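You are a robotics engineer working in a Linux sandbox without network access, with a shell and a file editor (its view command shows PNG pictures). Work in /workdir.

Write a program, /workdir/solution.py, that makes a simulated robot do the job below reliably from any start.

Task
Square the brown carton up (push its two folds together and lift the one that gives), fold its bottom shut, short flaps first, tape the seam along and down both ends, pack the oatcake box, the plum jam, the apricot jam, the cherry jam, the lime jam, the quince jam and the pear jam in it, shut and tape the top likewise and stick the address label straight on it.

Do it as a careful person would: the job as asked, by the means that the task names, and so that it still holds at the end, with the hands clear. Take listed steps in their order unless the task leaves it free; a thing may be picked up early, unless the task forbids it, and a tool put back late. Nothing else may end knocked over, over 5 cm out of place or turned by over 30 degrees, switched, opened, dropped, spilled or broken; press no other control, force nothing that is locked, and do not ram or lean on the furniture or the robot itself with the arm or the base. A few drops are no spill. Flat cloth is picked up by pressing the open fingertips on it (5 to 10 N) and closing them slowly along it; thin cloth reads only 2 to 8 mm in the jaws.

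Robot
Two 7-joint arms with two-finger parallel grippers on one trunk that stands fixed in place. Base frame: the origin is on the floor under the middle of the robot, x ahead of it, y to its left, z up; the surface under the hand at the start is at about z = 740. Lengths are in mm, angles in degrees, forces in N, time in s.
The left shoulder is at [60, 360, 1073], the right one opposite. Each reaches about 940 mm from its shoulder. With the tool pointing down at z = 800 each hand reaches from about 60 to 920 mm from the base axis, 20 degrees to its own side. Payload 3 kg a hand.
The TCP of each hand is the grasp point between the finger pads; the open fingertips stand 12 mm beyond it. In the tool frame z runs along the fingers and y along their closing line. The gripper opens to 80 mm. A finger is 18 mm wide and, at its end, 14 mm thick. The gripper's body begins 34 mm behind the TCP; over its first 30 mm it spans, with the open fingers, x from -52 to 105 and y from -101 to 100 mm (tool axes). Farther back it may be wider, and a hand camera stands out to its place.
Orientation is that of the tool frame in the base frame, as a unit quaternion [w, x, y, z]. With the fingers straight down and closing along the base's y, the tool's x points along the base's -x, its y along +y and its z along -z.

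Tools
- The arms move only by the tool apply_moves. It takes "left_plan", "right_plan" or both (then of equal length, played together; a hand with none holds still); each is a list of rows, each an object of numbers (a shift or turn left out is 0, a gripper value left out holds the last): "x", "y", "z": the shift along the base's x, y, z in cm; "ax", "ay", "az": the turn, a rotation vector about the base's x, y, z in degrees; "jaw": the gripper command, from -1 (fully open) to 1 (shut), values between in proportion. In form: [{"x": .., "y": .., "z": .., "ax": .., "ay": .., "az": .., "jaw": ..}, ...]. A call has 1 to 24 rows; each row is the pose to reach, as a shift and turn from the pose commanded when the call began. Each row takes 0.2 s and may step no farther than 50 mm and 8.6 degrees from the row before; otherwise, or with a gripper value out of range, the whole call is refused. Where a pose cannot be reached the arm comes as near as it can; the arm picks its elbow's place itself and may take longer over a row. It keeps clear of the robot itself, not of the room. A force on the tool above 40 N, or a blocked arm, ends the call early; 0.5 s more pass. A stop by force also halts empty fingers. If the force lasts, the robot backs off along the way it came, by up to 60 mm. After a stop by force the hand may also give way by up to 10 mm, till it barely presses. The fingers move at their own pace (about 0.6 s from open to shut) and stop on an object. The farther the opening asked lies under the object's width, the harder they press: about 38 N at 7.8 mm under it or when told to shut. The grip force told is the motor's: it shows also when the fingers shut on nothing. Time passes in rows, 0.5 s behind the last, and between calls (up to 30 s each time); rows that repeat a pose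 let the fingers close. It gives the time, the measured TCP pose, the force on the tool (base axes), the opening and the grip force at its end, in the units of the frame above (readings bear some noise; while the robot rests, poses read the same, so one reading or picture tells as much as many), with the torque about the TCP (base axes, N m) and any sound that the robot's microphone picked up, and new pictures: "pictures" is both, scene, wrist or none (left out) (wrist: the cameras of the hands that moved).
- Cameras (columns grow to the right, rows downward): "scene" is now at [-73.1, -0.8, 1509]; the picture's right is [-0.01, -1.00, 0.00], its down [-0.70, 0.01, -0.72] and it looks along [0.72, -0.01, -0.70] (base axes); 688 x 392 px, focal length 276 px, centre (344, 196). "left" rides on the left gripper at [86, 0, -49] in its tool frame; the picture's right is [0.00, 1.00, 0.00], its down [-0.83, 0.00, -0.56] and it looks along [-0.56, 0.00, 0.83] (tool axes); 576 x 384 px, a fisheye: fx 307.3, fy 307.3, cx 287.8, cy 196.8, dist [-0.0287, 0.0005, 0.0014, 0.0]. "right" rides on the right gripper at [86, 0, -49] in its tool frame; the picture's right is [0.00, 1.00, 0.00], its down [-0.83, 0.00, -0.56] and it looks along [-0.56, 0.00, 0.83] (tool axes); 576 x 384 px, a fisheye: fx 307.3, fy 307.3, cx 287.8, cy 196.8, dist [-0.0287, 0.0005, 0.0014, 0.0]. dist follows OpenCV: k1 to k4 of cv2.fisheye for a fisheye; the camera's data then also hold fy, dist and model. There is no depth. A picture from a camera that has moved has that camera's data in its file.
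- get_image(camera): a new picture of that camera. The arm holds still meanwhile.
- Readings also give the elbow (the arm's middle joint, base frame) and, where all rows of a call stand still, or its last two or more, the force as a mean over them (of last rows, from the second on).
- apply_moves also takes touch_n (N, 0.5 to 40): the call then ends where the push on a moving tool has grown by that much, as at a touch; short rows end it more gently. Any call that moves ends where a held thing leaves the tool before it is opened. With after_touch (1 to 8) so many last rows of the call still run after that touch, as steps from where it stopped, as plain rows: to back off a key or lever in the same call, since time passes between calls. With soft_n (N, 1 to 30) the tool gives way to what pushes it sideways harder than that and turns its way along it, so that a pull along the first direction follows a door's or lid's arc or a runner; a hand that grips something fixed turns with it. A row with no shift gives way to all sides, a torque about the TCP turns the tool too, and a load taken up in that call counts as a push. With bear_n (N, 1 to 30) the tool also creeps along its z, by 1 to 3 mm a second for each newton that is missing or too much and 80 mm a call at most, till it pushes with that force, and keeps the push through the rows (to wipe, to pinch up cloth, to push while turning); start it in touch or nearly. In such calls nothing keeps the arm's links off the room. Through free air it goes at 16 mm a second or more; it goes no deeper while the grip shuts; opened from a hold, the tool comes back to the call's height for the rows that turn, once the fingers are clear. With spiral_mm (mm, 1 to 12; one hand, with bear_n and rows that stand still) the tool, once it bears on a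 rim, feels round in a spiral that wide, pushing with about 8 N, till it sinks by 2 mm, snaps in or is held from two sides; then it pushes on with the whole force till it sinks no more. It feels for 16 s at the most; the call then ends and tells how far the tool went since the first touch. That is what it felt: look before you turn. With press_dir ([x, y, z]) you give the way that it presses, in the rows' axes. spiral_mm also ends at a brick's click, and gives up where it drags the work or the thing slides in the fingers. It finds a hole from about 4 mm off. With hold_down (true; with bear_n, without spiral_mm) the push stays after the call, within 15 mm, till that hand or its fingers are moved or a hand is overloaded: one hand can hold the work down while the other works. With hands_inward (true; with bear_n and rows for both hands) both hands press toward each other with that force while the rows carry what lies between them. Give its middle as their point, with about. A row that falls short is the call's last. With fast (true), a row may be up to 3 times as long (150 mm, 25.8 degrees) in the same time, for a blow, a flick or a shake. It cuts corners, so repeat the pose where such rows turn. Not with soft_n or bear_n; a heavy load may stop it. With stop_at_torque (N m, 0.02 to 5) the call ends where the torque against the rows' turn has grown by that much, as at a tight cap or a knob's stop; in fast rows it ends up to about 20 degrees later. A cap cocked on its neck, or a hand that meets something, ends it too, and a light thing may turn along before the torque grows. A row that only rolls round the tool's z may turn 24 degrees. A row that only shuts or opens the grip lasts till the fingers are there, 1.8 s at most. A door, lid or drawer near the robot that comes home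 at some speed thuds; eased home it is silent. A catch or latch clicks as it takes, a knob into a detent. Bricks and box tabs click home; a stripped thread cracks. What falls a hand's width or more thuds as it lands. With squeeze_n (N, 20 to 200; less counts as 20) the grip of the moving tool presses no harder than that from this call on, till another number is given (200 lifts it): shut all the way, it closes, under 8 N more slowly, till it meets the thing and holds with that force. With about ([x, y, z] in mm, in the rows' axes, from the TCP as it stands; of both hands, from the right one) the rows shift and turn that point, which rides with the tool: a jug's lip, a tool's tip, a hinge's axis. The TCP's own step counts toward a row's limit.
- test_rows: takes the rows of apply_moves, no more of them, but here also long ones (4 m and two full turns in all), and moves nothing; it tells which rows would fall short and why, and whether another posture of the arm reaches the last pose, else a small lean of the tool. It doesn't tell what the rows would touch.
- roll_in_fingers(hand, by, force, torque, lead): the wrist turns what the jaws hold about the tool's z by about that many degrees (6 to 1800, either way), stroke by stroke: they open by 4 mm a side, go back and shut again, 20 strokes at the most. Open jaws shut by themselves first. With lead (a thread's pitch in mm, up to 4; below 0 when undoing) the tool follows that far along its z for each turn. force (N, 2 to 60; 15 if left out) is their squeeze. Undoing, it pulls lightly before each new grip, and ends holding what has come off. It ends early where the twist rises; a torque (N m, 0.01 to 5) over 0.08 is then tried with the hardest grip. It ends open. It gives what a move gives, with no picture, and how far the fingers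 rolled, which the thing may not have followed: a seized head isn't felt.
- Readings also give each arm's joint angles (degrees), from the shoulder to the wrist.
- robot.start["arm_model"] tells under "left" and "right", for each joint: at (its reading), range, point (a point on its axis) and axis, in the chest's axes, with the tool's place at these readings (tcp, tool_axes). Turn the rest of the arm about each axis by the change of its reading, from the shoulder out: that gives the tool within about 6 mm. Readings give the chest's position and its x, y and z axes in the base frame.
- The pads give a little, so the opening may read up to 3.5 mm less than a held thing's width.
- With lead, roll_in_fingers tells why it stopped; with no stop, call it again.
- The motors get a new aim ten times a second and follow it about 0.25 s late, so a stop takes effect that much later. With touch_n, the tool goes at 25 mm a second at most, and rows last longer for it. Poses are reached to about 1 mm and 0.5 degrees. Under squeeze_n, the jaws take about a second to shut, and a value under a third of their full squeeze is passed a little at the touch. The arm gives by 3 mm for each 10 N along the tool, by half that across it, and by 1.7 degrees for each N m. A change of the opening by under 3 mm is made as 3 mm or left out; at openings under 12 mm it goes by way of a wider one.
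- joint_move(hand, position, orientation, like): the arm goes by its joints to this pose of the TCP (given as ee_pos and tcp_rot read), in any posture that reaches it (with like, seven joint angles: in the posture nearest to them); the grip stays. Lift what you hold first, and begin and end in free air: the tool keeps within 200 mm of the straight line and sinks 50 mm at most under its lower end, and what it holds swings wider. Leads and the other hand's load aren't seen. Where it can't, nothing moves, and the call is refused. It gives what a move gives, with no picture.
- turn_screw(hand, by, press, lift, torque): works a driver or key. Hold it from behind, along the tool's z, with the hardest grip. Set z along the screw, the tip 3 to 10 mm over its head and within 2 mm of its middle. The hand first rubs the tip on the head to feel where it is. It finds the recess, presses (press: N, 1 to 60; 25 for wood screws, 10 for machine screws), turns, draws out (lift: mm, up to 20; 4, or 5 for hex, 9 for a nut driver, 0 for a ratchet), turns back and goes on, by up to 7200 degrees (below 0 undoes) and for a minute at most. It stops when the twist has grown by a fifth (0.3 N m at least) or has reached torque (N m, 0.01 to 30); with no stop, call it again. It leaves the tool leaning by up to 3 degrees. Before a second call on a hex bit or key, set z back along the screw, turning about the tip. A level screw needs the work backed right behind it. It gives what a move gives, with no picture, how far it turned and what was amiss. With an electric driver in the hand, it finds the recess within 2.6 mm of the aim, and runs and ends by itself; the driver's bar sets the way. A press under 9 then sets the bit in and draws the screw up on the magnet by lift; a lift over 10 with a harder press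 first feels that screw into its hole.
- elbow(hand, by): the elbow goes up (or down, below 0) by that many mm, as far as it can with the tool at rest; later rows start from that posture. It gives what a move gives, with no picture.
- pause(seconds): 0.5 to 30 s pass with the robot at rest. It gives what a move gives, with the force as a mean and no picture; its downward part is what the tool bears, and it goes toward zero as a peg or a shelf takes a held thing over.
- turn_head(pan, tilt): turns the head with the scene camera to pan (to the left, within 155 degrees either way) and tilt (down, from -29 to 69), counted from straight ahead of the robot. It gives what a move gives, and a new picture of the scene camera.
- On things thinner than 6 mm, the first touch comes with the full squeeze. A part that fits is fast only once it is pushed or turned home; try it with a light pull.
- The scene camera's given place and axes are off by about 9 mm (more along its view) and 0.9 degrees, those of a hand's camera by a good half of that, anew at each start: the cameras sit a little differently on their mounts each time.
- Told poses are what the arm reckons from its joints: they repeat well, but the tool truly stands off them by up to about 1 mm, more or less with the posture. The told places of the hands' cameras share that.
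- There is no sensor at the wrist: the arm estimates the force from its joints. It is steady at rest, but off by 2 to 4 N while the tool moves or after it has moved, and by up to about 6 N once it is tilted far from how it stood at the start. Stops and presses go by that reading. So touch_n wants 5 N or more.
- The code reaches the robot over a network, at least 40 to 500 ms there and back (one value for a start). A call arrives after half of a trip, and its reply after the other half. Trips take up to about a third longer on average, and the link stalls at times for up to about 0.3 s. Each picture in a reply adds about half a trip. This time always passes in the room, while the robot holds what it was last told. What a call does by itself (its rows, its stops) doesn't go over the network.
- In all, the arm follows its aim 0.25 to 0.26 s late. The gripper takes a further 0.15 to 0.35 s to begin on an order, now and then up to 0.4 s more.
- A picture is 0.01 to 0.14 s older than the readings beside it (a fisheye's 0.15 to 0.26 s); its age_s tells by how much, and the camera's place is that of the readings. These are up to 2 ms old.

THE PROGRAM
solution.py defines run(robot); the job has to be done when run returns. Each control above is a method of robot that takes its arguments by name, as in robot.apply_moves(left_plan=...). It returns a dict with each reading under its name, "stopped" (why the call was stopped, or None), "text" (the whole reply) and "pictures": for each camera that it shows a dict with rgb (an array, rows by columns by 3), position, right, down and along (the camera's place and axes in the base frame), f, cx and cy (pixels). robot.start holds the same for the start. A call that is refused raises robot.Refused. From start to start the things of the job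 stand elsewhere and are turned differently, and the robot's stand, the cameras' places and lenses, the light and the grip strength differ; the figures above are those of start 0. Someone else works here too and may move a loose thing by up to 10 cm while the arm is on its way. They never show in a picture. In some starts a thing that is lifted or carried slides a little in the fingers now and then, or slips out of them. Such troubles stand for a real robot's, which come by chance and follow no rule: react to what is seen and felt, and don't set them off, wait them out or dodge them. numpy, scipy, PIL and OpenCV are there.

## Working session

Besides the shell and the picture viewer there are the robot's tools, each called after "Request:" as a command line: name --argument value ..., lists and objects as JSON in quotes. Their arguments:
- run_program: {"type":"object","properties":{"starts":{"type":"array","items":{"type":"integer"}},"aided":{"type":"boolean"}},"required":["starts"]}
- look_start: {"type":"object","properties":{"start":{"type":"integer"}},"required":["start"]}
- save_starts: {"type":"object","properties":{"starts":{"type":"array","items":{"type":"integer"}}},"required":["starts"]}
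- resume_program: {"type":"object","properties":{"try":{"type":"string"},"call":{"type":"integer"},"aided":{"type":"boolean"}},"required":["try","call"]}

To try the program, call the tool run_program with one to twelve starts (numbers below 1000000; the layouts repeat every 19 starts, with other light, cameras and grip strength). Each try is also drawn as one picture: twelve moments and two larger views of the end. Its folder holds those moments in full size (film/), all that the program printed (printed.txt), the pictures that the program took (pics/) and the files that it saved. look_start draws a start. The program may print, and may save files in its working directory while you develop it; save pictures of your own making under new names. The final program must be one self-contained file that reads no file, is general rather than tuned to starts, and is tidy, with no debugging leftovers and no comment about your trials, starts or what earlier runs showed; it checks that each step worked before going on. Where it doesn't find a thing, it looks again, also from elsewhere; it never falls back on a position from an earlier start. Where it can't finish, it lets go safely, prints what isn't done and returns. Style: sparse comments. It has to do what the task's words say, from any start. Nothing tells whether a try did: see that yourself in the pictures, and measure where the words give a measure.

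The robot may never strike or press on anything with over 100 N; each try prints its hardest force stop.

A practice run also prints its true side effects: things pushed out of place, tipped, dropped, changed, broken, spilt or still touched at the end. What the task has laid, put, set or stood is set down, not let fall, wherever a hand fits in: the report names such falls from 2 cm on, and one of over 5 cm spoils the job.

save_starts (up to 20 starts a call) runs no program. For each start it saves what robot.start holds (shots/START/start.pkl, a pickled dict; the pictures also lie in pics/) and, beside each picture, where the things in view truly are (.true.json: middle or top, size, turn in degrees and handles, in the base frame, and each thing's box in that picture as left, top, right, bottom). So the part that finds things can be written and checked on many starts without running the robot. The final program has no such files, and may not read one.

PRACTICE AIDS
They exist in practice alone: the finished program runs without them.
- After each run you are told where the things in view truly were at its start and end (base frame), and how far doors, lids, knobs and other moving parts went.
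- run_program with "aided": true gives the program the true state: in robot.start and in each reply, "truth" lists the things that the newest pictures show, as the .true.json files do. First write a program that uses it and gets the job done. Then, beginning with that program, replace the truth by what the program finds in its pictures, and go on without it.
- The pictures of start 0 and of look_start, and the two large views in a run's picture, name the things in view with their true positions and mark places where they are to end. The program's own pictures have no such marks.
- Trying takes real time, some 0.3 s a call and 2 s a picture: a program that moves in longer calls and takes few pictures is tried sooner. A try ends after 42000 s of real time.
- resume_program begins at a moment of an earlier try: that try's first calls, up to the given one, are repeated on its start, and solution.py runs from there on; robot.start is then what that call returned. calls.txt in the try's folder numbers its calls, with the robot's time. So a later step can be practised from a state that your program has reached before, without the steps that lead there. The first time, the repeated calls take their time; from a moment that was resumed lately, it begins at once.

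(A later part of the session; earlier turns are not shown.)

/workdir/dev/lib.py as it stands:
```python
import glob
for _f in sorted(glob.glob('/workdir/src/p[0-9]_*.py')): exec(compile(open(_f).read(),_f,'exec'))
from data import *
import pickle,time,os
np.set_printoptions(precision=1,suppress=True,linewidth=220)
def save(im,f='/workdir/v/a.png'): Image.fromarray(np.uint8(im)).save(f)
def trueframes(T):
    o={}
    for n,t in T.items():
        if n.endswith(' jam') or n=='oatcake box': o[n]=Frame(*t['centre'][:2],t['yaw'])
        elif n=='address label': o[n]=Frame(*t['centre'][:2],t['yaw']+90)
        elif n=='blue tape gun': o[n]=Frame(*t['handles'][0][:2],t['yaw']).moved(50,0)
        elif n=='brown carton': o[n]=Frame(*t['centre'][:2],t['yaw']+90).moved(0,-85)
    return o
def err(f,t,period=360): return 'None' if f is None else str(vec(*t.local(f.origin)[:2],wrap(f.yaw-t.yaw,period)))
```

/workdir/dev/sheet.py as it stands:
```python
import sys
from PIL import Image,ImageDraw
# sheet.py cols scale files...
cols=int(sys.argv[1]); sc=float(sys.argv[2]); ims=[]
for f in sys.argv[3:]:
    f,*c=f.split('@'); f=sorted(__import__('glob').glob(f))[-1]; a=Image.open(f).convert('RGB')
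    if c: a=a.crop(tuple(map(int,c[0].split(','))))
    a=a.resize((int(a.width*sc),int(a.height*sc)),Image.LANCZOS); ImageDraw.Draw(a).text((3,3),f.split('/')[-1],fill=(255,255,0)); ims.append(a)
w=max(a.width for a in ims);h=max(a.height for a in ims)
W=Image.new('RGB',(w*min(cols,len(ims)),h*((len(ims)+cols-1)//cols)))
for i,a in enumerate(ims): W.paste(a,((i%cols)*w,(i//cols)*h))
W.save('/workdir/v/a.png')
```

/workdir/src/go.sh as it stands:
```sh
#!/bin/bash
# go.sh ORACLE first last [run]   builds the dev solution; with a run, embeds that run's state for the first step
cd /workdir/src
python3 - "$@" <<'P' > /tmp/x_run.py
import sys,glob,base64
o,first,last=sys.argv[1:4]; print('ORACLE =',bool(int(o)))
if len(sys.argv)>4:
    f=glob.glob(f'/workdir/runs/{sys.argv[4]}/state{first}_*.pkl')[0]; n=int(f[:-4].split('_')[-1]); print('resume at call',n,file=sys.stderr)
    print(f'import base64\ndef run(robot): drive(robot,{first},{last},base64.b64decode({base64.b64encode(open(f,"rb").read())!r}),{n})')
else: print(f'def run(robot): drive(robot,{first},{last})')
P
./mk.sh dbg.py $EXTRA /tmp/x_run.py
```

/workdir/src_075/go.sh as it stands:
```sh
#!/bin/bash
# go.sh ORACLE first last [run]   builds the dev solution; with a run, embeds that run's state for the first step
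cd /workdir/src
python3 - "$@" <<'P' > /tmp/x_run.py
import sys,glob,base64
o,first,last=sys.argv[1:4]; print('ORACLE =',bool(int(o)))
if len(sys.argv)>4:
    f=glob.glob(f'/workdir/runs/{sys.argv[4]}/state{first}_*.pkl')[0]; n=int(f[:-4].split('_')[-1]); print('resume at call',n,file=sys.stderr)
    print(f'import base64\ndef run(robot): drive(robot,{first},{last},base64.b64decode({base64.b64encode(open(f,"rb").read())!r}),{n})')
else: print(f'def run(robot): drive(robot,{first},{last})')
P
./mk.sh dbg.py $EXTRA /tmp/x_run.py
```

Request:
resume_program --try "078_start14" --call 248 --aided true

```text
start 14: the program ran to its end; ended at 557 s after 17 calls; force stops 0; side effects: parcel gun is still touched; picture: runs/080_start14/film.png
truly, at the start (base frame, mm): oatcake box middle [723.0, 428.0, 770.0], turned -12.0 degrees; brown carton inside top [643.0, 123.0, 828.0], turned -92.0 degrees; plum jam middle [598.0, 420.0, 772.0], turned 108.0 degrees; apricot jam middle [602.0, 526.0, 772.0], turned -135.0 degrees; cherry jam middle [663.0, 308.0, 772.0], turned -134.0 degrees; lime jam middle [613.0, -225.0, 772.0], turned 7.0 degrees; quince jam middle [582.0, -362.0, 772.0], turned -105.0 degrees; pear jam middle [702.0, -201.0, 772.0], turned -88.0 degrees; address label middle [865.0, 324.0, 815.0], turned -95.0 degrees; brown carton back wall middle [680.0, -49.0, 752.0], turned to 178.0 degrees (shut 90.0, open 0.0); brown carton back bottom flap middle [587.0, -45.0, 752.0], turned to 0.0 degrees (shut 90.0, open 0.0); brown carton back top flap middle [774.0, -53.0, 752.0], turned to 0.0 degrees (shut 90.0, open 0.0); brown carton left bottom flap middle [599.0, 160.0, 749.0], turned to 0.0 degrees (shut 90.0, open 0.0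); brown carton front bottom flap middle [594.0, 125.0, 742.0], turned to 0.0 degrees (shut 90.0, open 0.0); blue tape gun middle [856.0, -295.0, 769.0], turned 4.0 degrees; brown carton front top flap middle [782.0, 117.0, 742.0], turned to 0.0 degrees (shut 90.0, open 0.0)
truly, at the end (base frame, mm): brown carton middle [540.0, -11.0, 876.0], turned -101.0 degrees; oatcake box middle [723.0, 428.0, 770.0], turned -12.0 degrees; brown carton inside top [625.0, -28.0, 921.0], turned -101.0 degrees; plum jam middle [598.0, 420.0, 772.0], turned 108.0 degrees; apricot jam middle [602.0, 526.0, 772.0], turned -135.0 degrees; cherry jam middle [804.0, 504.0, 772.0], turned -134.0 degrees; lime jam middle [734.0, -421.0, 772.0], turned 6.0 degrees; quince jam middle [650.0, -421.0, 772.0], turned -105.0 degrees; pear jam middle [578.0, -410.0, 772.0], turned -88.0 degrees; address label middle [865.0, 324.0, 815.0], turned -95.0 degrees; blue tape gun middle [594.0, -171.0, 1189.0], turned -101.0 degrees; brown carton left wall middle [649.0, 91.0, 876.0], turned to 89.9 degrees (shut 90.0, open 0.0); brown carton left bottom flap middle [641.0, 49.0, 923.0], turned to 89.9 degrees (shut 90.0, open 0.0); brown carton left top flap middle [649.0, 91.0, 787.0], turned to -0.0 degrees (shut 90.0, open 0.0); brown carton front bottom flap middle [582.0, -20.0, 927.0], turned to 90.2 degrees (shut 90.0, open 0.0); brown carton back bottom flap middle [668.0, -37.0, 927.0], turned to 90.2 degrees (shut 90.0, open 0.0)
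truly, parts that move: brown carton back wall turns from 90 (shut) to 0 (open) degrees: 178 at the start, 90.1 to 178 on the way, 90.1 at the end; brown carton back bottom flap turns from 90 (shut) to 0 (open) degrees: 0 at the start, 0 to 90.2 on the way, 90.2 at the end; brown carton back top flap turns from 90 (shut) to 0 (open) degrees: 0 at the start, 0 to 0.8 on the way, 0.7 at the end; brown carton left bottom flap turns from 90 (shut) to 0 (open) degrees: 0 at the start, 0 to 90 on the way, 89.9 at the end; brown carton front bottom flap turns from 90 (shut) to 0 (open) degrees: 0 at the start, 0 to 90.2 on the way, 90.2 at the end; brown carton front top flap turns from 90 (shut) to 0 (open) degrees: 0 at the start, 0 to 0.2 on the way, 0.1 at the end; brown carton right wall turns from 90 (shut) to 0 (open) degrees: 89.9 at the start, 89.9 to 89.9 on the way, 89.9 at the end; brown carton left wall turns from 90 (shut) to 0 (open) degrees: 89.9 at the start, 89.9 to 89.9 on the way, 89.9 at the end
```

```bash
cd /workdir; python3 dev/lg.py 080 'AT' | cut -c1-220; python3 dev/sheet.py 1 1.4 'runs/080_start14/p*_left.png'
```

```text
249 AT roller [ -1.1 123.1  12. ] F [ 0.2 -0.4 -1.9] T [-1.3 -0.4  0.6] w 22.2 L [ 0.1 -3.1  7. ] 
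250 AT roller [ -0.8 129.2  11.7] F [-0.3  2.4 -1.3] T [ 0.1 -0.1 -0.4] w 22.1 L [ 0.3 -3.2  7. ] 
251 AT roller [  0.1 136.7   8.5] F [ 0.8  0.3 -5.5] T [ 4.7 -0.2  0.4] w 22.1 L [ 0.4 -3.3  6.9] 
252 AT roller [ -0.4 141.3   1.8] F [ 0.4  1.3 -5.4] T [ 4.6 -0.3 -0.1] w 22.1 L [ 0.3 -3.4  7. ] 
253 AT roller [ -1.  142.6  -8.5] F [-0.2  1.  -5.3] T [4.8 0.1 1.4] w 22.1 L [ 0.4 -3.2  7. ] 
254 AT roller [ -1.9 140.4 -12.9] F [-1.3  4.8 -4.5] T [7.5 1.1 0.9] w 22.1 L [ 0.6 -3.5  7. ] heard: rip
255 AT roller [ -1.7 135.1 -19.2] F [-0.5  5.4 -4.7] T [ 9.4 -0.1  1.1] w 22.9 L [ 0.5 -3.5  7. ] heard: rip
256 AT roller [ -2.1 132.5 -27. ] F [-0.8  4.3 -4.2] T [ 9.  -0.3  2. ] w 23.4 L [ 0.5 -3.5  6.9] heard: rip
257 AT roller [ -1.8 132.1 -60.1] F [ 1.4  4.4 -4.7] T [10.2  1.1  0.4] w 23.4 L [ 0.4 -3.5  7. ] 
258 AT roller [ -2.6 135.3 -55.1] F [ 0.4  9.7 -0.5] T [ 8.6  0.9 -0.7] w 23.8 L [ 1.2 -5.9  6.6] 
259 AT roller [ -1.3 170.8 -58.1] F [ 0.8  1.2 -4. ] T [4.  1.2 0.1] w 23.8 L [ 0.4 -4.2  6.9] 
```

View /workdir/v/a.png

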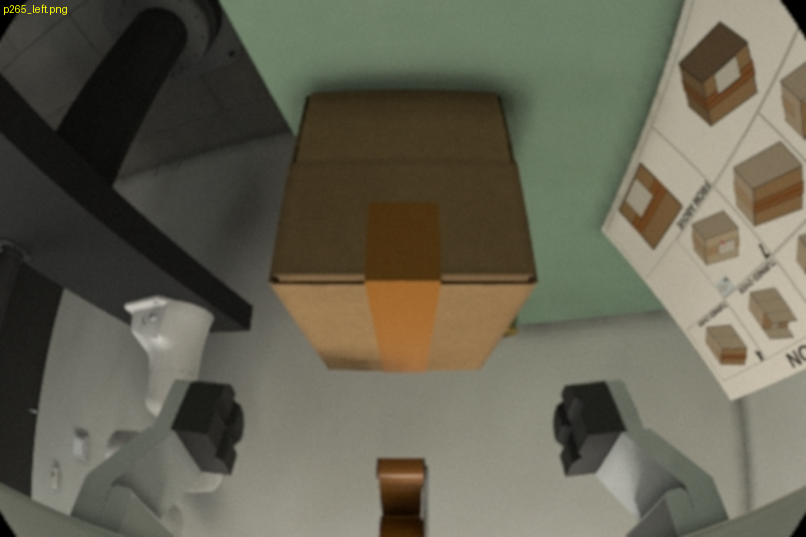

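```bash
cd /workdir/src; ./go.sh 0 0 99; cd ../dev; cat fake.py; cat fakejob.py; (OMP_NUM_THREADS=1 python3 fake.py > /tmp/fake.out 2>&1 &) ; nproc
```

```text
# offline kinematic dry run of the whole job on a saved layout
from lib import *
import sys,traceback
class Refused(Exception): pass
class FakeRobot:
    Refused=Refused
    def __init__(s,n):
        s.start=pickle.load(open(f'/workdir/shots/{n}/start.pkl','rb')); s.st={k:v for k,v in s.start.items() if k!='pictures'}
        ch=vec(*s.start['chest position']); s.arms={h:Arm(s.start['arm_model'][h],ch) for h in SIDES}
        s.q={h:vec(*s.st[h+'_joint angles'])[None] for h in SIDES}; s.aim={}
        for h in SIDES:
            w,x,y,z=s.st[h+'_tcp_rot']; s.aim[h]=vec(*s.st[h+'_ee_pos']),Rotation.from_quat([x,y,z,w]).as_matrix()
        s.t=0; s.n=0; s.job=None; s.minw={h:0 for h in SIDES}; s.warn=[]
    def out(s,text=''):
        for h in SIDES:
            p,R=s.aim[h]; x,y,z,w=Rotation.from_matrix(R).as_quat()
            s.st[h+'_ee_pos']=list(p); s.st[h+'_tcp_rot']=[w,x,y,z]; s.st[h+'_joint angles']=list(s.q[h][0])
        s.st['left_contact_force']=[0,15,9]; s.st['right_contact_force']=[0,-15,0]
        s.n+=1; return {**s.st,'text':text,'stopped':None,'pictures':{}}
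    def where(s): return '>'.join(f'{x.name}:{x.lineno}' for x in traceback.extract_stack() if ('p6_' in x.filename or x.name=='travel' and 'p3_' in x.filename) and x.name not in('<lambda>','<genexpr>','handle','errand','begin'))
    def apply_moves(s,left_plan=None,right_plan=None,**o):
        text=''; plans={h:p for h,p in ((LEFT,left_plan),(RIGHT,right_plan)) if p}; base=dict(s.aim); n=len(next(iter(plans.values()))); assert 1<=n<=24
        for i in range(n):
            for h,plan in plans.items():
                r=plan[i]; p=base[h][0]+10*vec(r['x'],r['y'],r['z']); R=turn(vec(r['ax'],r['ay'],r['az']))@base[h][1]
                assert norm(p-s.aim[h][0])<50.01 and norm(rotvec(R@s.aim[h][1].T))<8.61,'row too long'
                s.q[h],miss=s.arms[h].follow(s.q[h],p,R,4); s.aim[h]=p,R
                if miss[0]>8: s.warn.append(f'miss {miss[0]:.0f} {h} {s.where()}')
                m=s.job.bot.margin(h,s.q[h])[0]
                if m<0: s.warn.append(f'links {m:.0f} {why(s.job.bot,h,s.q[h][0],None)[0]} {h} {s.where()}')
                s.st[h+'_gripper_width']=max(40*(1-r['jaw']),s.minw[h] if r['jaw']>.99 else 0)
            P={h:s.aim[h][0]+hand_points(s.st[h+'_gripper_width'])@s.aim[h][1].T for h in SIDES}
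            d=np.linalg.norm(P[LEFT][:,None]-P[RIGHT],axis=2).min()
            if d<12: s.warn.append(f'hands {d:.0f} {s.where()}')
            for h in plans:
                for t in s.job.bot.things:
                    if t is not s.job.carton and t is not s.target and t.gap(P[h]).min()<3: s.warn.append(f'near {t.name} {t.gap(P[h]).min():.0f} {h} {s.where()}')
        s.t+=.2*n+.8; return s.out(text)
    def joint_move(s,hand,position,orientation,like):
        w,x,y,z=orientation; s.aim[hand]=vec(*position),Rotation.from_quat([x,y,z,w]).as_matrix()
        s.q[hand],_=s.arms[hand].follow(vec(*like)[None],*s.aim[hand],10); s.t+=5; s.jm=getattr(s,'jm',0)+1; return s.out()
    def elbow(s,hand,by): s.warn.append('elbow '+s.where()); return s.out()
    def pause(s,seconds): s.t+=seconds; return s.out()
    target=None
def layout(n):
    T={}
    for f in glob.glob(f'/workdir/shots/{n}/pics/*.true.json'):
        for t in json.load(open(f))['things']: T[t['name']]=t
    return T
exec(open('/workdir/dev/fakejob.py').read())
def dry(n,last=99):
    r=FakeRobot(n); job=FakeJob(r); r.job=job; job.n=n; res=[]
    for i,(name,step) in enumerate(job.steps()):
        if i>last: break
        t=time.time()
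        try: step()
        except Exception as e:
            res.append(f"FAIL {name} {'>'.join(f'{x.name}:{x.lineno}' for x in traceback.extract_tb(e.__traceback__)[1:])} {e}"); break
    seen={}
    for w in [w for w in r.warn if not(w.startswith('hands') and int(w.split()[1])>=5)]: seen.setdefault(' '.join(x for x in w.split() if not x.lstrip('-').isdigit()),w)
    return f"{n}: t={r.t:.0f} calls={r.n} jm={getattr(r,'jm',0)} moved={getattr(job,'puts',0)} "+'\n    '.join(res+list(seen.values())[:8])
if __name__=='__main__':
    from multiprocessing import Pool
    ns=list(map(int,sys.argv[1:])) or range(19)
    with Pool(min(len(ns),os.cpu_count())) as p:
        for o in p.imap(dry,ns): print(o,flush=True)
import lib
def _req(c,m):
    if not c and any(k in m for k in ('safe way','out of reach','no place','no room')): raise Trouble(m)
lib.require=_req; lib.lies_flat_at=lambda *a:True; lib.tape_gaps=lambda *a:0; lib.LABEL.fit=lambda *a:None
class FakeJob(Job):
    carton=None
    def look(s,*hands): s.robot.t+=1; return [None]*len(hands)
    def survey(s):
        b=s.bot; T={}
        for m in [int(x) for x in os.listdir('/workdir/shots') if int(x)%19==s.n]: T.update(layout(m))
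        F=trueframes(T)
        for k,d in (('left wall',-120),('back wall',85)):
            if 'brown carton '+k in T: W=T['brown carton '+k]; F['brown carton']=Frame(*W['centre'][:2],wrap(bearing(W['axis'])-180)).moved(0,d)
        G={3:(861,-356,-1),7:(879,-380,-7),11:(946,-294,22),13:(835,-279,13),14:(856,-295,4)}.get(s.n,(834,-371+(100 if s.n in(4,8) else 0),10))
        F['blue tape gun']=Frame(*G).moved(-43,-17)
        b.table,b.half_width=find_table([View(p,table_colour(p),np.zeros(6)) for p in s.robot.start['pictures'].values()])
        for x,y,z,yaw,pitch in SURVEY: b.travel({h:[(vec(x,k*y,z),Rz(k*yaw)@Ry(pitch)@DOWN,80)] for h,k in SIDES.items()},b.table)
        s.box,s.label,s.gun,s.carton=(Thing(k,F[n]) for k,n in((BOX,'oatcake box'),(LABEL,'address label'),(GUN,'blue tape gun'),(FLAT,'brown carton')))
        s.label.frame=s.label.frame.moved(0,0,wrap(s.label.frame.yaw,180)-s.label.frame.yaw); s.carton.frame=Frame(s.carton.frame.x,s.carton.frame.y,wrap(s.carton.frame.yaw))
        jars=[]
        for n in JAMS: t=Thing(JAR,Frame(F[n+' jam'].x,F[n+' jam'].y,0)); t.name=n+' jam'; jars.append(t)
        b.things=[s.box,s.label,s.gun,s.carton]+jars; s.goods=[s.box]+jars; s.settle()
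    def refind(s,thing,*a):
        s.robot.target=thing
        for h in SIDES: s.robot.minw[h]={JAR:49,BOX:39,GUN:22}.get(thing.kind,0)
        return True
    def look_over(s): s.bot.travel({h:[(vec(40,k*310,1050),DOWN,80)] for h,k in SIDES.items()},s.bot.table)
    def fit_carton(s,shape,angles,choices=()): return s.carton.frame,angles,1
    def find_stuck_label(s): s.inspect(TOP_UP,SHUT); return s.carton.frame.moved(44,30,90 if s.n%2 else -90)
    def put_on_table(s,*a,**k): s.puts=getattr(s,'puts',0)+1; return Job.put_on_table(s,*a,**k)
def why(b,hand,q,skip):
    P,r=b.arms[hand].links(q[None]); o={'slack%d'%np.minimum(q-b.arms[hand].low,b.arms[hand].high-q).argmin():3*b.arms[hand].slack(q[None])[0],'trunk':np.hypot(P[0,:,0],P[0,:,1]).min()-190,'table':(P[0,:,2]-TABLE-r).min(),'wall':((b.half_width+15-abs(b.table.local(P)[0,:,1]))-r).min()}
    for t in [t for t in b.things if t is not skip]: g=t.gap(P)[0]-r; o[t.name+str(g.argmin())]=g.min()
    k=min(o,key=o.get); return k,round(o[k])
def explain(b,hand,path,skip=None):
    m,_,top,entry,_,Q=b.plan(hand,path,None); onward=densify([entry]+path); Q=b.postures(hand,*entry[:2]); o=f'{hand} plan {m:.0f} from {b.aim[hand][0]} q {b.joints(hand)} entry {entry[0]} room {b.room_along(hand,[top]+swing(hand,top,entry)):.0f} n={len(Q)}'
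    if len(Q):
        M=b.trace(hand,Q,onward)[1]; q=Q[M.argmax()]; o+=f' best {M.max():.0f} {q}'; w=[]
        for i,x in enumerate(onward): q,miss=b.arms[hand].follow(q[None],*x[:2]); q=q[0]; w.append((why(b,hand,q,skip)[::-1],i,round(miss[0])))
        o+=f' {min(w)} of {len(onward)} miss {max(x[2] for x in w)}'
    return o
_travel=Pilot.travel
def travel(b,paths,frame=BASE,like=None,detour=False,skip=None):
    try: return _travel(b,paths,frame,like,detour)
    except Trouble as e:
        raise Trouble(str(e)+''.join('\n      '+explain(b,h,[frame.pose(*w) for w in p],skip) for h,p in paths.items()))
Pilot.travel=travel
_choose=Job.choose
def choose(s,hand,options,thing):
    c=_choose(s,hand,options,thing)
    if c is None and len(options)<=4:
        for f,g in options[:2]:
            p,R,o=f.pose(*g)
            s.robot.warn.insert(0,f"CHOOSE {thing.name} room{s.bot.room_along(hand,[(p+UP*z,R) for z in (0,20,50,100)],opening=o,skip=thing):.0f} stretch{norm(p-210*R[:,2]-SHOULDERS[hand]):.0f} "+explain(s.bot,hand,[f.pose(*offset(g,0,0,z)) for z in (45,0,45)]))
    return c
FakeJob.choose=choose
if os.environ.get('V'):
  _t2=Pilot.travel
  def travel2(b,paths,frame=BASE,like=None,detour=False):
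    for h,p in paths.items():
        w=b.plan(h,[frame.pose(*x) for x in p],like)
        if w.arc or len(w.postures):
            import lib; A=lib.AMPLE; lib.AMPLE=-999; m0=b.plan(h,[frame.pose(*x) for x in p],None).margin; lib.AMPLE=A
            print(h[0],'arc' if w.arc else 'JM ',b.robot.where()[-40:],'%.0f->%.0f'%(m0,w.margin),b.joints(h).round(),w.postures[0].round() if len(w.postures) else len(w.arc))
    return _t2(b,paths,frame,like,detour)
  Pilot.travel=travel2

def plot(job,P=None,f='/workdir/v/a.png'):
    xs,ys=np.arange(1200,200,-2),np.arange(760,-660,-2); G=np.dstack([*np.meshgrid(xs,ys,indexing='ij'),np.full((len(xs),len(ys)),TABLE)])
    im=np.full(G.shape,255,np.uint8); L=job.bot.table.local(G); im[(L[...,0]>0)&(abs(L[...,1])<job.bot.half_width)]=(200,230,200)
    for t in job.bot.things: im[t.gap(G)<=0]={JAR:(200,150,0),BOX:(255,255,0),GUN:(0,0,255),LABEL:(0,0,0),FLAT:(170,120,80)}[t.kind]
    for h in SIDES: im[abs(np.linalg.norm((G-SHOULDERS[h])[...,:2],axis=2)-760)<1.5]=(0,150,0)
    for p in [] if P is None else P: cv2.circle(im,(int((760-p[1])/2),int((1200-p[0])/2)),1,(255,0,0),-1)
    return im
2
```

Request:
run_program --starts '[6,9,12,16,17,18]' --aided true

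```text
start 6: the program ran to its end; ended at 1080 s after 493 calls; force stops 0; side effects: none; picture: runs/081_start6/film.png
truly, at the start (base frame, mm): oatcake box middle [779.0, 420.0, 770.0], turned -142.0 degrees; brown carton inside top [675.0, 70.0, 828.0], turned -90.0 degrees; plum jam middle [603.0, 416.0, 772.0], turned 20.0 degrees; apricot jam middle [761.0, 245.0, 772.0], turned -80.0 degrees; cherry jam middle [673.0, 249.0, 772.0], turned -169.0 degrees; lime jam middle [611.0, -329.0, 772.0], turned 79.0 degrees; quince jam middle [556.0, -448.0, 772.0], turned 168.0 degrees; pear jam middle [690.0, -287.0, 772.0], turned -75.0 degrees; address label middle [845.0, 295.0, 815.0], turned -90.0 degrees; brown carton right bottom flap middle [630.0, -135.0, 745.0], turned to -0.0 degrees (shut 90.0, open 0.0); brown carton back bottom flap middle [626.0, -100.0, 752.0], turned to 0.0 degrees (shut 90.0, open 0.0); brown carton back wall middle [720.0, -100.0, 752.0], turned to 178.0 degrees (shut 90.0, open 0.0); brown carton left bottom flap middle [630.0, 105.0, 749.0], turned to 0.0 degrees (shut 90.0, open 0.0); brown carton front bottom flap middle [626.0, 70.0, 742.0], turned to 0.0 degrees (shut 90.0, open 0.0); brown carton back top flap middle [814.0, -100.0, 752.0], turned to 0.0 degrees (shut 90.0, open 0.0); brown carton left wall middle [720.0, 105.0, 749.0], turned to 2.0 degrees (shut 90.0, open 0.0)
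truly, at the end (base frame, mm): brown carton middle [704.0, -40.0, 792.0], turned -100.0 degrees; address label middle [664.0, -41.0, 845.0], turned 170.0 degrees; brown carton right top flap middle [604.0, -102.0, 839.0], turned to 89.9 degrees (shut 90.0, open 0.0); brown carton right wall middle [597.0, -145.0, 792.0], turned to 89.9 degrees (shut 90.0, open 0.0); brown carton left top flap middle [632.0, 52.0, 839.0], turned to 89.9 degrees (shut 90.0, open 0.0); brown carton left wall middle [640.0, 95.0, 792.0], turned to 89.9 degrees (shut 90.0, open 0.0); brown carton front top flap middle [661.0, -33.0, 843.0], turned to 90.2 degrees (shut 90.0, open 0.0); brown carton back top flap middle [575.0, -17.0, 843.0], turned to 90.2 degrees (shut 90.0, open 0.0); brown carton back wall middle [533.0, -10.0, 792.0], turned to 90.1 degrees (shut 90.0, open 0.0); blue tape gun middle [835.0, -372.0, 769.0], turned 10.0 degrees; label feeder middle [871.0, 295.0, 777.0], turned -90.0 degrees
truly, parts that move: brown carton right bottom flap turns from 90 (shut) to 0 (open) degrees: -0 at the start, -0 to 100.9 on the way, 89.7 at the end; brown carton back bottom flap turns from 90 (shut) to 0 (open) degrees: 0 at the start, 0 to 90.1 on the way, 90 at the end; brown carton back wall turns from 90 (shut) to 0 (open) degrees: 178 at the start, 45.1 to 178 on the way, 90.1 at the end; brown carton left bottom flap turns from 90 (shut) to 0 (open) degrees: 0 at the start, 0 to 102.1 on the way, 89.7 at the end; brown carton front bottom flap turns from 90 (shut) to 0 (open) degrees: 0 at the start, 0 to 90.1 on the way, 90 at the end; brown carton back top flap turns from 90 (shut) to 0 (open) degrees: 0 at the start, -39.9 to 90.3 on the way, 90.2 at the end; brown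 carton left wall turns from 90 (shut) to 0 (open) degrees: 2 at the start, 2 to 134.9 on the way, 89.9 at the end; brown carton left top flap turns from 90 (shut) to 0 (open) degrees: 0 at the start, -111.5 to 101.8 on the way, 89.9 at the end
done 493 1343

start 9: the program ran to its end; ended at 965 s after 439 calls; force stops 0; side effects: parcel gun is still touched; picture: runs/081_start9/film.png
truly, at the start (base frame, mm): oatcake box middle [659.0, 442.0, 770.0], turned 43.0 degrees; brown carton inside top [675.0, 70.0, 828.0], turned -90.0 degrees; plum jam middle [613.0, 284.0, 772.0], turned -103.0 degrees; apricot jam middle [559.0, 390.0, 772.0], turned -67.0 degrees; cherry jam middle [690.0, 257.0, 772.0], turned -75.0 degrees; lime jam middle [605.0, -287.0, 772.0], turned -82.0 degrees; quince jam middle [577.0, -427.0, 772.0], turned -133.0 degrees; pear jam middle [690.0, -287.0, 772.0], turned -75.0 degrees; address label middle [845.0, 295.0, 815.0], turned -90.0 degrees; brown carton back bottom flap middle [626.0, -100.0, 752.0], turned to 0.0 degrees (shut 90.0, open 0.0); brown carton back wall middle [720.0, -100.0, 752.0], turned to 178.0 degrees (shut 90.0, open 0.0); brown carton left bottom flap middle [630.0, 105.0, 749.0], turned to 0.0 degrees (shut 90.0, open 0.0); brown carton back top flap middle [814.0, -100.0, 752.0], turned to 0.0 degrees (shut 90.0, open 0.0); brown carton left wall middle [720.0, 105.0, 749.0], turned to 2.0 degrees (shut 90.0, open 0.0); brown carton front bottom flap middle [626.0, 70.0, 742.0], turned to 0.0 degrees (shut 90.0, open 0.0); label feeder middle [871.0, 295.0, 777.0], turned -90.0 degrees
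truly, at the end (base frame, mm): brown carton middle [708.0, -44.0, 792.0], turned -100.0 degrees; address label middle [845.0, 295.0, 815.0], turned -90.0 degrees; blue tape gun middle [661.0, 192.0, 958.0], turned -100.0 degrees; brown carton left wall middle [644.0, 91.0, 792.0], turned to 89.9 degrees (shut 90.0, open 0.0); brown carton left top flap middle [636.0, 49.0, 839.0], turned to 89.9 degrees (shut 90.0, open 0.0); label feeder middle [871.0, 295.0, 777.0], turned -90.0 degrees; brown carton back top flap middle [580.0, -21.0, 843.0], turned to 90.2 degrees (shut 90.0, open 0.0); brown carton front top flap middle [666.0, -36.0, 843.0], turned to 90.1 degrees (shut 90.0, open 0.0); brown carton back wall middle [537.0, -14.0, 792.0], turned to 90.1 degrees (shut 90.0, open 0.0)
truly, parts that move: brown carton back bottom flap turns from 90 (shut) to 0 (open) degrees: 0 at the start, 0 to 90.1 on the way, 90 at the end; brown carton back wall turns from 90 (shut) to 0 (open) degrees: 178 at the start, 45.1 to 178 on the way, 90.1 at the end; brown carton left bottom flap turns from 90 (shut) to 0 (open) degrees: 0 at the start, 0 to 101.6 on the way, 89.7 at the end; brown carton back top flap turns from 90 (shut) to 0 (open) degrees: 0 at the start, -40.1 to 90.2 on the way, 90.2 at the end; brown carton left wall turns from 90 (shut) to 0 (open) degrees: 2 at the start, 2 to 134.9 on the way, 89.9 at the end; brown carton front bottom flap turns from 90 (shut) to 0 (open) degrees: 0 at the start, 0 to 90.3 on the way, 90 at the end; brown carton left top flap turns from 90 (shut) to 0 (open) degrees: 0 at the start, -111.9 to 101.8 on the way, 89.9 at the end; brown carton right bottom flap turns from 90 (shut) to 0 (open) degrees: -0 at the start,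 -0 to 101.1 on the way, 89.7 at the end
FAIL 10 taping the top 437 <lambda>:1742>tape:1591>run_tape:1631>play:237>send:252>check_stop:259 Stopped('stopped in row 1 (left hand): the arm was blocked (forearm on something outside)')

start 12: the program ran to its end; ended at 829 s after 365 calls; force stops 0; side effects: none; picture: runs/081_start12/film.png
truly, at the start (base frame, mm): oatcake box middle [806.0, 414.0, 770.0], turned 142.0 degrees; brown carton inside top [675.0, 70.0, 828.0], turned -90.0 degrees; plum jam middle [901.0, 144.0, 772.0], turned -10.0 degrees; apricot jam middle [560.0, 375.0, 772.0], turned -144.0 degrees; cherry jam middle [750.0, 246.0, 772.0], turned -175.0 degrees; lime jam middle [560.0, -296.0, 772.0], turned 59.0 degrees; quince jam middle [558.0, -387.0, 772.0], turned 37.0 degrees; pear jam middle [690.0, -287.0, 772.0], turned -75.0 degrees; address label middle [845.0, 295.0, 815.0], turned -90.0 degrees; brown carton back bottom flap middle [626.0, -100.0, 752.0], turned to 0.0 degrees (shut 90.0, open 0.0); brown carton left bottom flap middle [630.0, 105.0, 749.0], turned to 0.0 degrees (shut 90.0, open 0.0); brown carton front bottom flap middle [626.0, 70.0, 742.0], turned to 0.0 degrees (shut 90.0, open 0.0); brown carton back wall middle [720.0, -100.0, 752.0], turned to 178.0 degrees (shut 90.0, open 0.0); brown carton left wall middle [720.0, 105.0, 749.0], turned to 2.0 degrees (shut 90.0, open 0.0)
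truly, at the end (base frame, mm): brown carton middle [696.0, -49.0, 792.0], turned -105.0 degrees; oatcake box middle [636.0, -32.0, 774.0], turned 165.0 degrees; brown carton inside top [613.0, -26.0, 748.0], turned -105.0 degrees; plum jam middle [677.0, 39.0, 779.0], turned -64.0 degrees; apricot jam middle [582.0, 58.0, 779.0], turned 24.0 degrees; cherry jam middle [661.0, 419.0, 772.0], turned 5.0 degrees; lime jam middle [684.0, -505.0, 772.0], turned 59.0 degrees; quince jam middle [558.0, -387.0, 772.0], turned 37.0 degrees; pear jam middle [552.0, -502.0, 772.0], turned -77.0 degrees; address label middle [845.0, 295.0, 815.0], turned -90.0 degrees; brown carton left top flap middle [653.0, 127.0, 862.0], turned to -58.3 degrees (shut 90.0, open 0.0); brown carton right top flap middle [572.0, -180.0, 862.0], turned to -58.4 degrees (shut 90.0, open 0.0); brown carton left wall middle [644.0, 91.0, 792.0], turned to 89.9 degrees (shut 90.0, open 0.0); brown carton right wall middle [581.0, -144.0, 792.0], turned to 89.9 degrees (shut 90.0, open 0.0); brown carton back top flap middle [516.0, -1.0, 884.0], turned to -17.4 degrees (shut 90.0, open 0.0); brown carton front top flap middle [710.0, -52.0, 884.0], turned to -18.6 degrees (shut 90.0, open 0.0)
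truly, parts that move: brown carton back bottom flap turns from 90 (shut) to 0 (open) degrees: 0 at the start, 0 to 90.2 on the way, 90.1 at the end; brown carton left bottom flap turns from 90 (shut) to 0 (open) degrees: 0 at the start, 0 to 102.3 on the way, 89.8 at the end; brown carton front bottom flap turns from 90 (shut) to 0 (open) degrees: 0 at the start, 0 to 90.3 on the way, 90.1 at the end; brown carton back wall turns from 90 (shut) to 0 (open) degrees: 178 at the start, 45.2 to 178 on the way, 90.1 at the end; brown carton left wall turns from 90 (shut) to 0 (open) degrees: 2 at the start, 2 to 134.8 on the way, 89.9 at the end; brown carton left top flap turns from 90 (shut) to 0 (open) degrees: 0 at the start, -112.4 to 0 on the way, -58.3 at the end; brown carton right bottom flap turns from 90 (shut) to 0 (open) degrees: -0 at the start, -0 to 100.8 on the way, 89.8 at the end; brown carton right wall turns from 90 (shut) to 0 (open) degrees: 2 at the start, 2 to 134.8 on the way, 89.9 at the end
FAIL 8 packing 363 pack:1664>require:30 Trouble('the cherry jam does not go in')

start 16: the program ran to its end; ended at 878 s after 393 calls; force stops 0; side effects: none; picture: runs/081_start16/film.png
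truly, at the start (base frame, mm): brown carton middle [720.0, 70.0, 742.0], turned -90.0 degrees; oatcake box middle [676.0, 333.0, 770.0], turned -54.0 degrees; brown carton inside top [675.0, 70.0, 828.0], turned -90.0 degrees; plum jam middle [680.0, 443.0, 772.0], turned 55.0 degrees; apricot jam middle [567.0, 257.0, 772.0], turned 54.0 degrees; cherry jam middle [910.0, 162.0, 772.0], turned 176.0 degrees; lime jam middle [558.0, -276.0, 772.0], turned -160.0 degrees; quince jam middle [556.0, -380.0, 772.0], turned -180.0 degrees; pear jam middle [618.0, -466.0, 772.0], turned 156.0 degrees; address label middle [845.0, 295.0, 815.0], turned -90.0 degrees; brown carton back bottom flap middle [626.0, -100.0, 752.0], turned to 0.0 degrees (shut 90.0, open 0.0); brown carton back wall middle [720.0, -100.0, 752.0], turned to 178.0 degrees (shut 90.0, open 0.0); brown carton left bottom flap middle [630.0, 105.0, 749.0], turned to 0.0 degrees (shut 90.0, open 0.0); brown carton front bottom flap middle [626.0, 70.0, 742.0], turned to 0.0 degrees (shut 90.0, open 0.0); brown carton left wall middle [720.0, 105.0, 749.0], turned to 2.0 degrees (shut 90.0, open 0.0); brown carton back top flap middle [814.0, -100.0, 752.0], turned to 0.0 degrees (shut 90.0, open 0.0)
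truly, at the end (base frame, mm): brown carton middle [697.0, -49.0, 792.0], turned -105.0 degrees; oatcake box middle [638.0, -34.0, 774.0], turned -15.0 degrees; brown carton inside top [613.0, -27.0, 748.0], turned -105.0 degrees; plum jam middle [678.0, 31.0, 779.0], turned 62.0 degrees; apricot jam middle [583.0, 55.0, 779.0], turned -137.0 degrees; cherry jam middle [726.0, 454.0, 772.0], turned -12.0 degrees; lime jam middle [729.0, -483.0, 772.0], turned 170.0 degrees; quince jam middle [556.0, -380.0, 772.0], turned -180.0 degrees; pear jam middle [618.0, -466.0, 772.0], turned 156.0 degrees; address label middle [845.0, 295.0, 815.0], turned -90.0 degrees; brown carton left top flap middle [653.0, 126.0, 862.0], turned to -58.5 degrees (shut 90.0, open 0.0); brown carton right top flap middle [573.0, -180.0, 862.0], turned to -58.3 degrees (shut 90.0, open 0.0); brown carton left wall middle [644.0, 91.0, 792.0], turned to 89.9 degrees (shut 90.0, open 0.0); brown carton right wall middle [582.0, -145.0, 792.0], turned to 89.9 degrees (shut 90.0, open 0.0); brown carton back top flap middle [517.0, -2.0, 884.0], turned to -17.1 degrees (shut 90.0, open 0.0); brown carton front top flap middle [710.0, -53.0, 884.0], turned to -18.7 degrees (shut 90.0, open 0.0)
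truly, parts that move: brown carton back bottom flap turns from 90 (shut) to 0 (open) degrees: 0 at the start, 0 to 90.3 on the way, 90.1 at the end; brown carton back wall turns from 90 (shut) to 0 (open) degrees: 178 at the start, 45 to 178 on the way, 90.1 at the end; brown carton left bottom flap turns from 90 (shut) to 0 (open) degrees: 0 at the start, 0 to 101.3 on the way, 89.8 at the end; brown carton front bottom flap turns from 90 (shut) to 0 (open) degrees: 0 at the start, 0 to 90.3 on the way, 90.1 at the end; brown carton left wall turns from 90 (shut) to 0 (open) degrees: 2 at the start, 2 to 135 on the way, 89.9 at the end; brown carton back top flap turns from 90 (shut) to 0 (open) degrees: 0 at the start, -39.1 to 1.3 on the way, -17.1 at the end; brown carton left top flap turns from 90 (shut) to 0 (open) degrees: 0 at the start, -112.4 to 0 on the way, -58.5 at the end; brown carton right bottom flap turns from 90 (shut) to 0 (open) degrees: -0 at the start, -0 to 102 on the way, 89.9 at the end
FAIL 8 packing 391 pack:1664>require:30 Trouble('the cherry jam does not go in')

start 17: the program ran to its end; ended at 754 s after 356 calls; force stops 0; side effects: none; picture: runs/081_start17/film.png
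truly, at the start (base frame, mm): brown carton middle [673.0, 122.0, 742.0], turned -85.0 degrees; oatcake box middle [713.0, 482.0, 770.0], turned 71.0 degrees; brown carton inside top [629.0, 118.0, 828.0], turned -85.0 degrees; plum jam middle [614.0, 305.0, 772.0], turned -117.0 degrees; apricot jam middle [632.0, 418.0, 772.0], turned -79.0 degrees; cherry jam middle [704.0, 311.0, 772.0], turned 168.0 degrees; lime jam middle [598.0, -223.0, 772.0], turned 133.0 degrees; quince jam middle [613.0, -435.0, 772.0], turned -84.0 degrees; pear jam middle [715.0, -196.0, 772.0], turned -101.0 degrees; address label middle [908.0, 235.0, 815.0], turned -86.0 degrees; brown carton back bottom flap middle [595.0, -55.0, 752.0], turned to 0.0 degrees (shut 90.0, open 0.0); brown carton back wall middle [688.0, -47.0, 752.0], turned to 178.0 degrees (shut 90.0, open 0.0); brown carton front bottom flap middle [580.0, 114.0, 742.0], turned to 0.0 degrees (shut 90.0, open 0.0); brown carton left bottom flap middle [581.0, 149.0, 749.0], turned to 0.0 degrees (shut 90.0, open 0.0); brown carton left wall middle [670.0, 157.0, 749.0], turned to 2.0 degrees (shut 90.0, open 0.0); brown carton back top flap middle [782.0, -39.0, 752.0], turned to 0.0 degrees (shut 90.0, open 0.0)
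truly, at the end (base frame, mm): brown carton middle [706.0, -49.0, 792.0], turned -104.0 degrees; oatcake box middle [651.0, -34.0, 774.0], turned 166.0 degrees; brown carton inside top [622.0, -28.0, 748.0], turned -104.0 degrees; plum jam middle [688.0, 30.0, 779.0], turned -101.0 degrees; apricot jam middle [591.0, 55.0, 779.0], turned 77.0 degrees; cherry jam middle [635.0, 413.0, 772.0], turned -15.0 degrees; lime jam middle [565.0, -384.0, 772.0], turned 104.0 degrees; quince jam middle [613.0, -435.0, 772.0], turned -84.0 degrees; pear jam middle [805.0, -254.0, 772.0], turned -131.0 degrees; address label middle [908.0, 235.0, 815.0], turned -86.0 degrees; brown carton right top flap middle [583.0, -182.0, 862.0], turned to -58.1 degrees (shut 90.0, open 0.0); brown carton left top flap middle [660.0, 125.0, 862.0], turned to -57.8 degrees (shut 90.0, open 0.0); brown carton right wall middle [592.0, -146.0, 792.0], turned to 89.9 degrees (shut 90.0, open 0.0); brown carton left wall middle [651.0, 90.0, 792.0], turned to 89.9 degrees (shut 90.0, open 0.0); brown carton back top flap middle [526.0, -4.0, 884.0], turned to -16.5 degrees (shut 90.0, open 0.0); brown carton front top flap middle [719.0, -53.0, 884.0], turned to -18.2 degrees (shut 90.0, open 0.0)
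truly, parts that move: brown carton back bottom flap turns from 90 (shut) to 0 (open) degrees: 0 at the start, 0 to 90.1 on the way, 90 at the end; brown carton back wall turns from 90 (shut) to 0 (open) degrees: 178 at the start, 45 to 178 on the way, 90.1 at the end; brown carton front bottom flap turns from 90 (shut) to 0 (open) degrees: 0 at the start, 0 to 90.2 on the way, 90 at the end; brown carton left bottom flap turns from 90 (shut) to 0 (open) degrees: 0 at the start, 0 to 101.9 on the way, 89.7 at the end; brown carton left wall turns from 90 (shut) to 0 (open) degrees: 2 at the start, 2 to 135 on the way, 89.9 at the end; brown carton back top flap turns from 90 (shut) to 0 (open) degrees: 0 at the start, -38.6 to 1.1 on the way, -16.5 at the end; brown carton left top flap turns from 90 (shut) to 0 (open) degrees: 0 at the start, -111.5 to 0 on the way, -57.8 at the end; brown carton right wall turns from 90 (shut) to 0 (open) degrees: 2 at the start, 2 to 135 on the way, 89.9 at the end
FAIL 8 packing 354 pack:1664>require:30 Trouble('the cherry jam does not go in')

start 18: the program ran to its end; ended at 1129 s after 518 calls; force stops 0; side effects: none; picture: runs/081_start18/film.png
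truly, at the start (base frame, mm): brown carton middle [709.0, 76.0, 742.0], turned -82.0 degrees; oatcake box middle [593.0, 427.0, 770.0], turned 117.0 degrees; brown carton inside top [665.0, 70.0, 828.0], turned -82.0 degrees; plum jam middle [741.0, 314.0, 772.0], turned 152.0 degrees; apricot jam middle [816.0, 455.0, 772.0], turned 134.0 degrees; cherry jam middle [610.0, 269.0, 772.0], turned -159.0 degrees; lime jam middle [604.0, -282.0, 772.0], turned -90.0 degrees; quince jam middle [587.0, -358.0, 772.0], turned -133.0 degrees; pear jam middle [683.0, -286.0, 772.0], turned -107.0 degrees; address label middle [849.0, 312.0, 815.0], turned -93.0 degrees; brown carton back bottom flap middle [640.0, -105.0, 752.0], turned to 0.0 degrees (shut 90.0, open 0.0); brown carton back wall middle [733.0, -92.0, 752.0], turned to 178.0 degrees (shut 90.0, open 0.0); brown carton left bottom flap middle [616.0, 99.0, 749.0], turned to 0.0 degrees (shut 90.0, open 0.0); brown carton left wall middle [705.0, 111.0, 749.0], turned to 2.0 degrees (shut 90.0, open 0.0); label feeder middle [875.0, 311.0, 777.0], turned -93.0 degrees; brown carton front bottom flap middle [616.0, 64.0, 742.0], turned to 0.0 degrees (shut 90.0, open 0.0)
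truly, at the end (base frame, mm): brown carton middle [707.0, -29.0, 792.0], turned -99.0 degrees; address label middle [662.0, -30.0, 845.0], turned 171.0 degrees; brown carton right top flap middle [609.0, -94.0, 839.0], turned to 89.8 degrees (shut 90.0, open 0.0); brown carton left top flap middle [633.0, 62.0, 839.0], turned to 89.8 degrees (shut 90.0, open 0.0); brown carton right wall middle [603.0, -136.0, 792.0], turned to 89.9 degrees (shut 90.0, open 0.0); brown carton left wall middle [640.0, 105.0, 792.0], turned to 89.9 degrees (shut 90.0, open 0.0); brown carton back top flap middle [578.0, -9.0, 843.0], turned to 90.0 degrees (shut 90.0, open 0.0); brown carton front top flap middle [665.0, -22.0, 843.0], turned to 90.0 degrees (shut 90.0, open 0.0); brown carton back wall middle [536.0, -3.0, 792.0], turned to 90.1 degrees (shut 90.0, open 0.0); blue tape gun middle [812.0, -425.0, 769.0], turned 9.0 degrees; label feeder middle [875.0, 311.0, 777.0], turned -93.0 degrees
truly, parts that move: brown carton back bottom flap turns from 90 (shut) to 0 (open) degrees: 0 at the start, 0 to 90.1 on the way, 90 at the end; brown carton back wall turns from 90 (shut) to 0 (open) degrees: 178 at the start, 45.3 to 178 on the way, 90.1 at the end; brown carton left bottom flap turns from 90 (shut) to 0 (open) degrees: 0 at the start, 0 to 101.8 on the way, 89.7 at the end; brown carton left wall turns from 90 (shut) to 0 (open) degrees: 2 at the start, 2 to 134.7 on the way, 89.9 at the end; brown carton front bottom flap turns from 90 (shut) to 0 (open) degrees: 0 at the start, 0 to 90.3 on the way, 90 at the end; brown carton left top flap turns from 90 (shut) to 0 (open) degrees: 0 at the start, -111.8 to 101.7 on the way, 89.8 at the end; brown carton right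 bottom flap turns from 90 (shut) to 0 (open) degrees: -0 at the start, -0 to 100.6 on the way, 89.7 at the end; brown carton right wall turns from 90 (shut) to 0 (open) degrees: 2 at the start, 2 to 134.7 on the way, 89.9 at the end
done 513 1383
```

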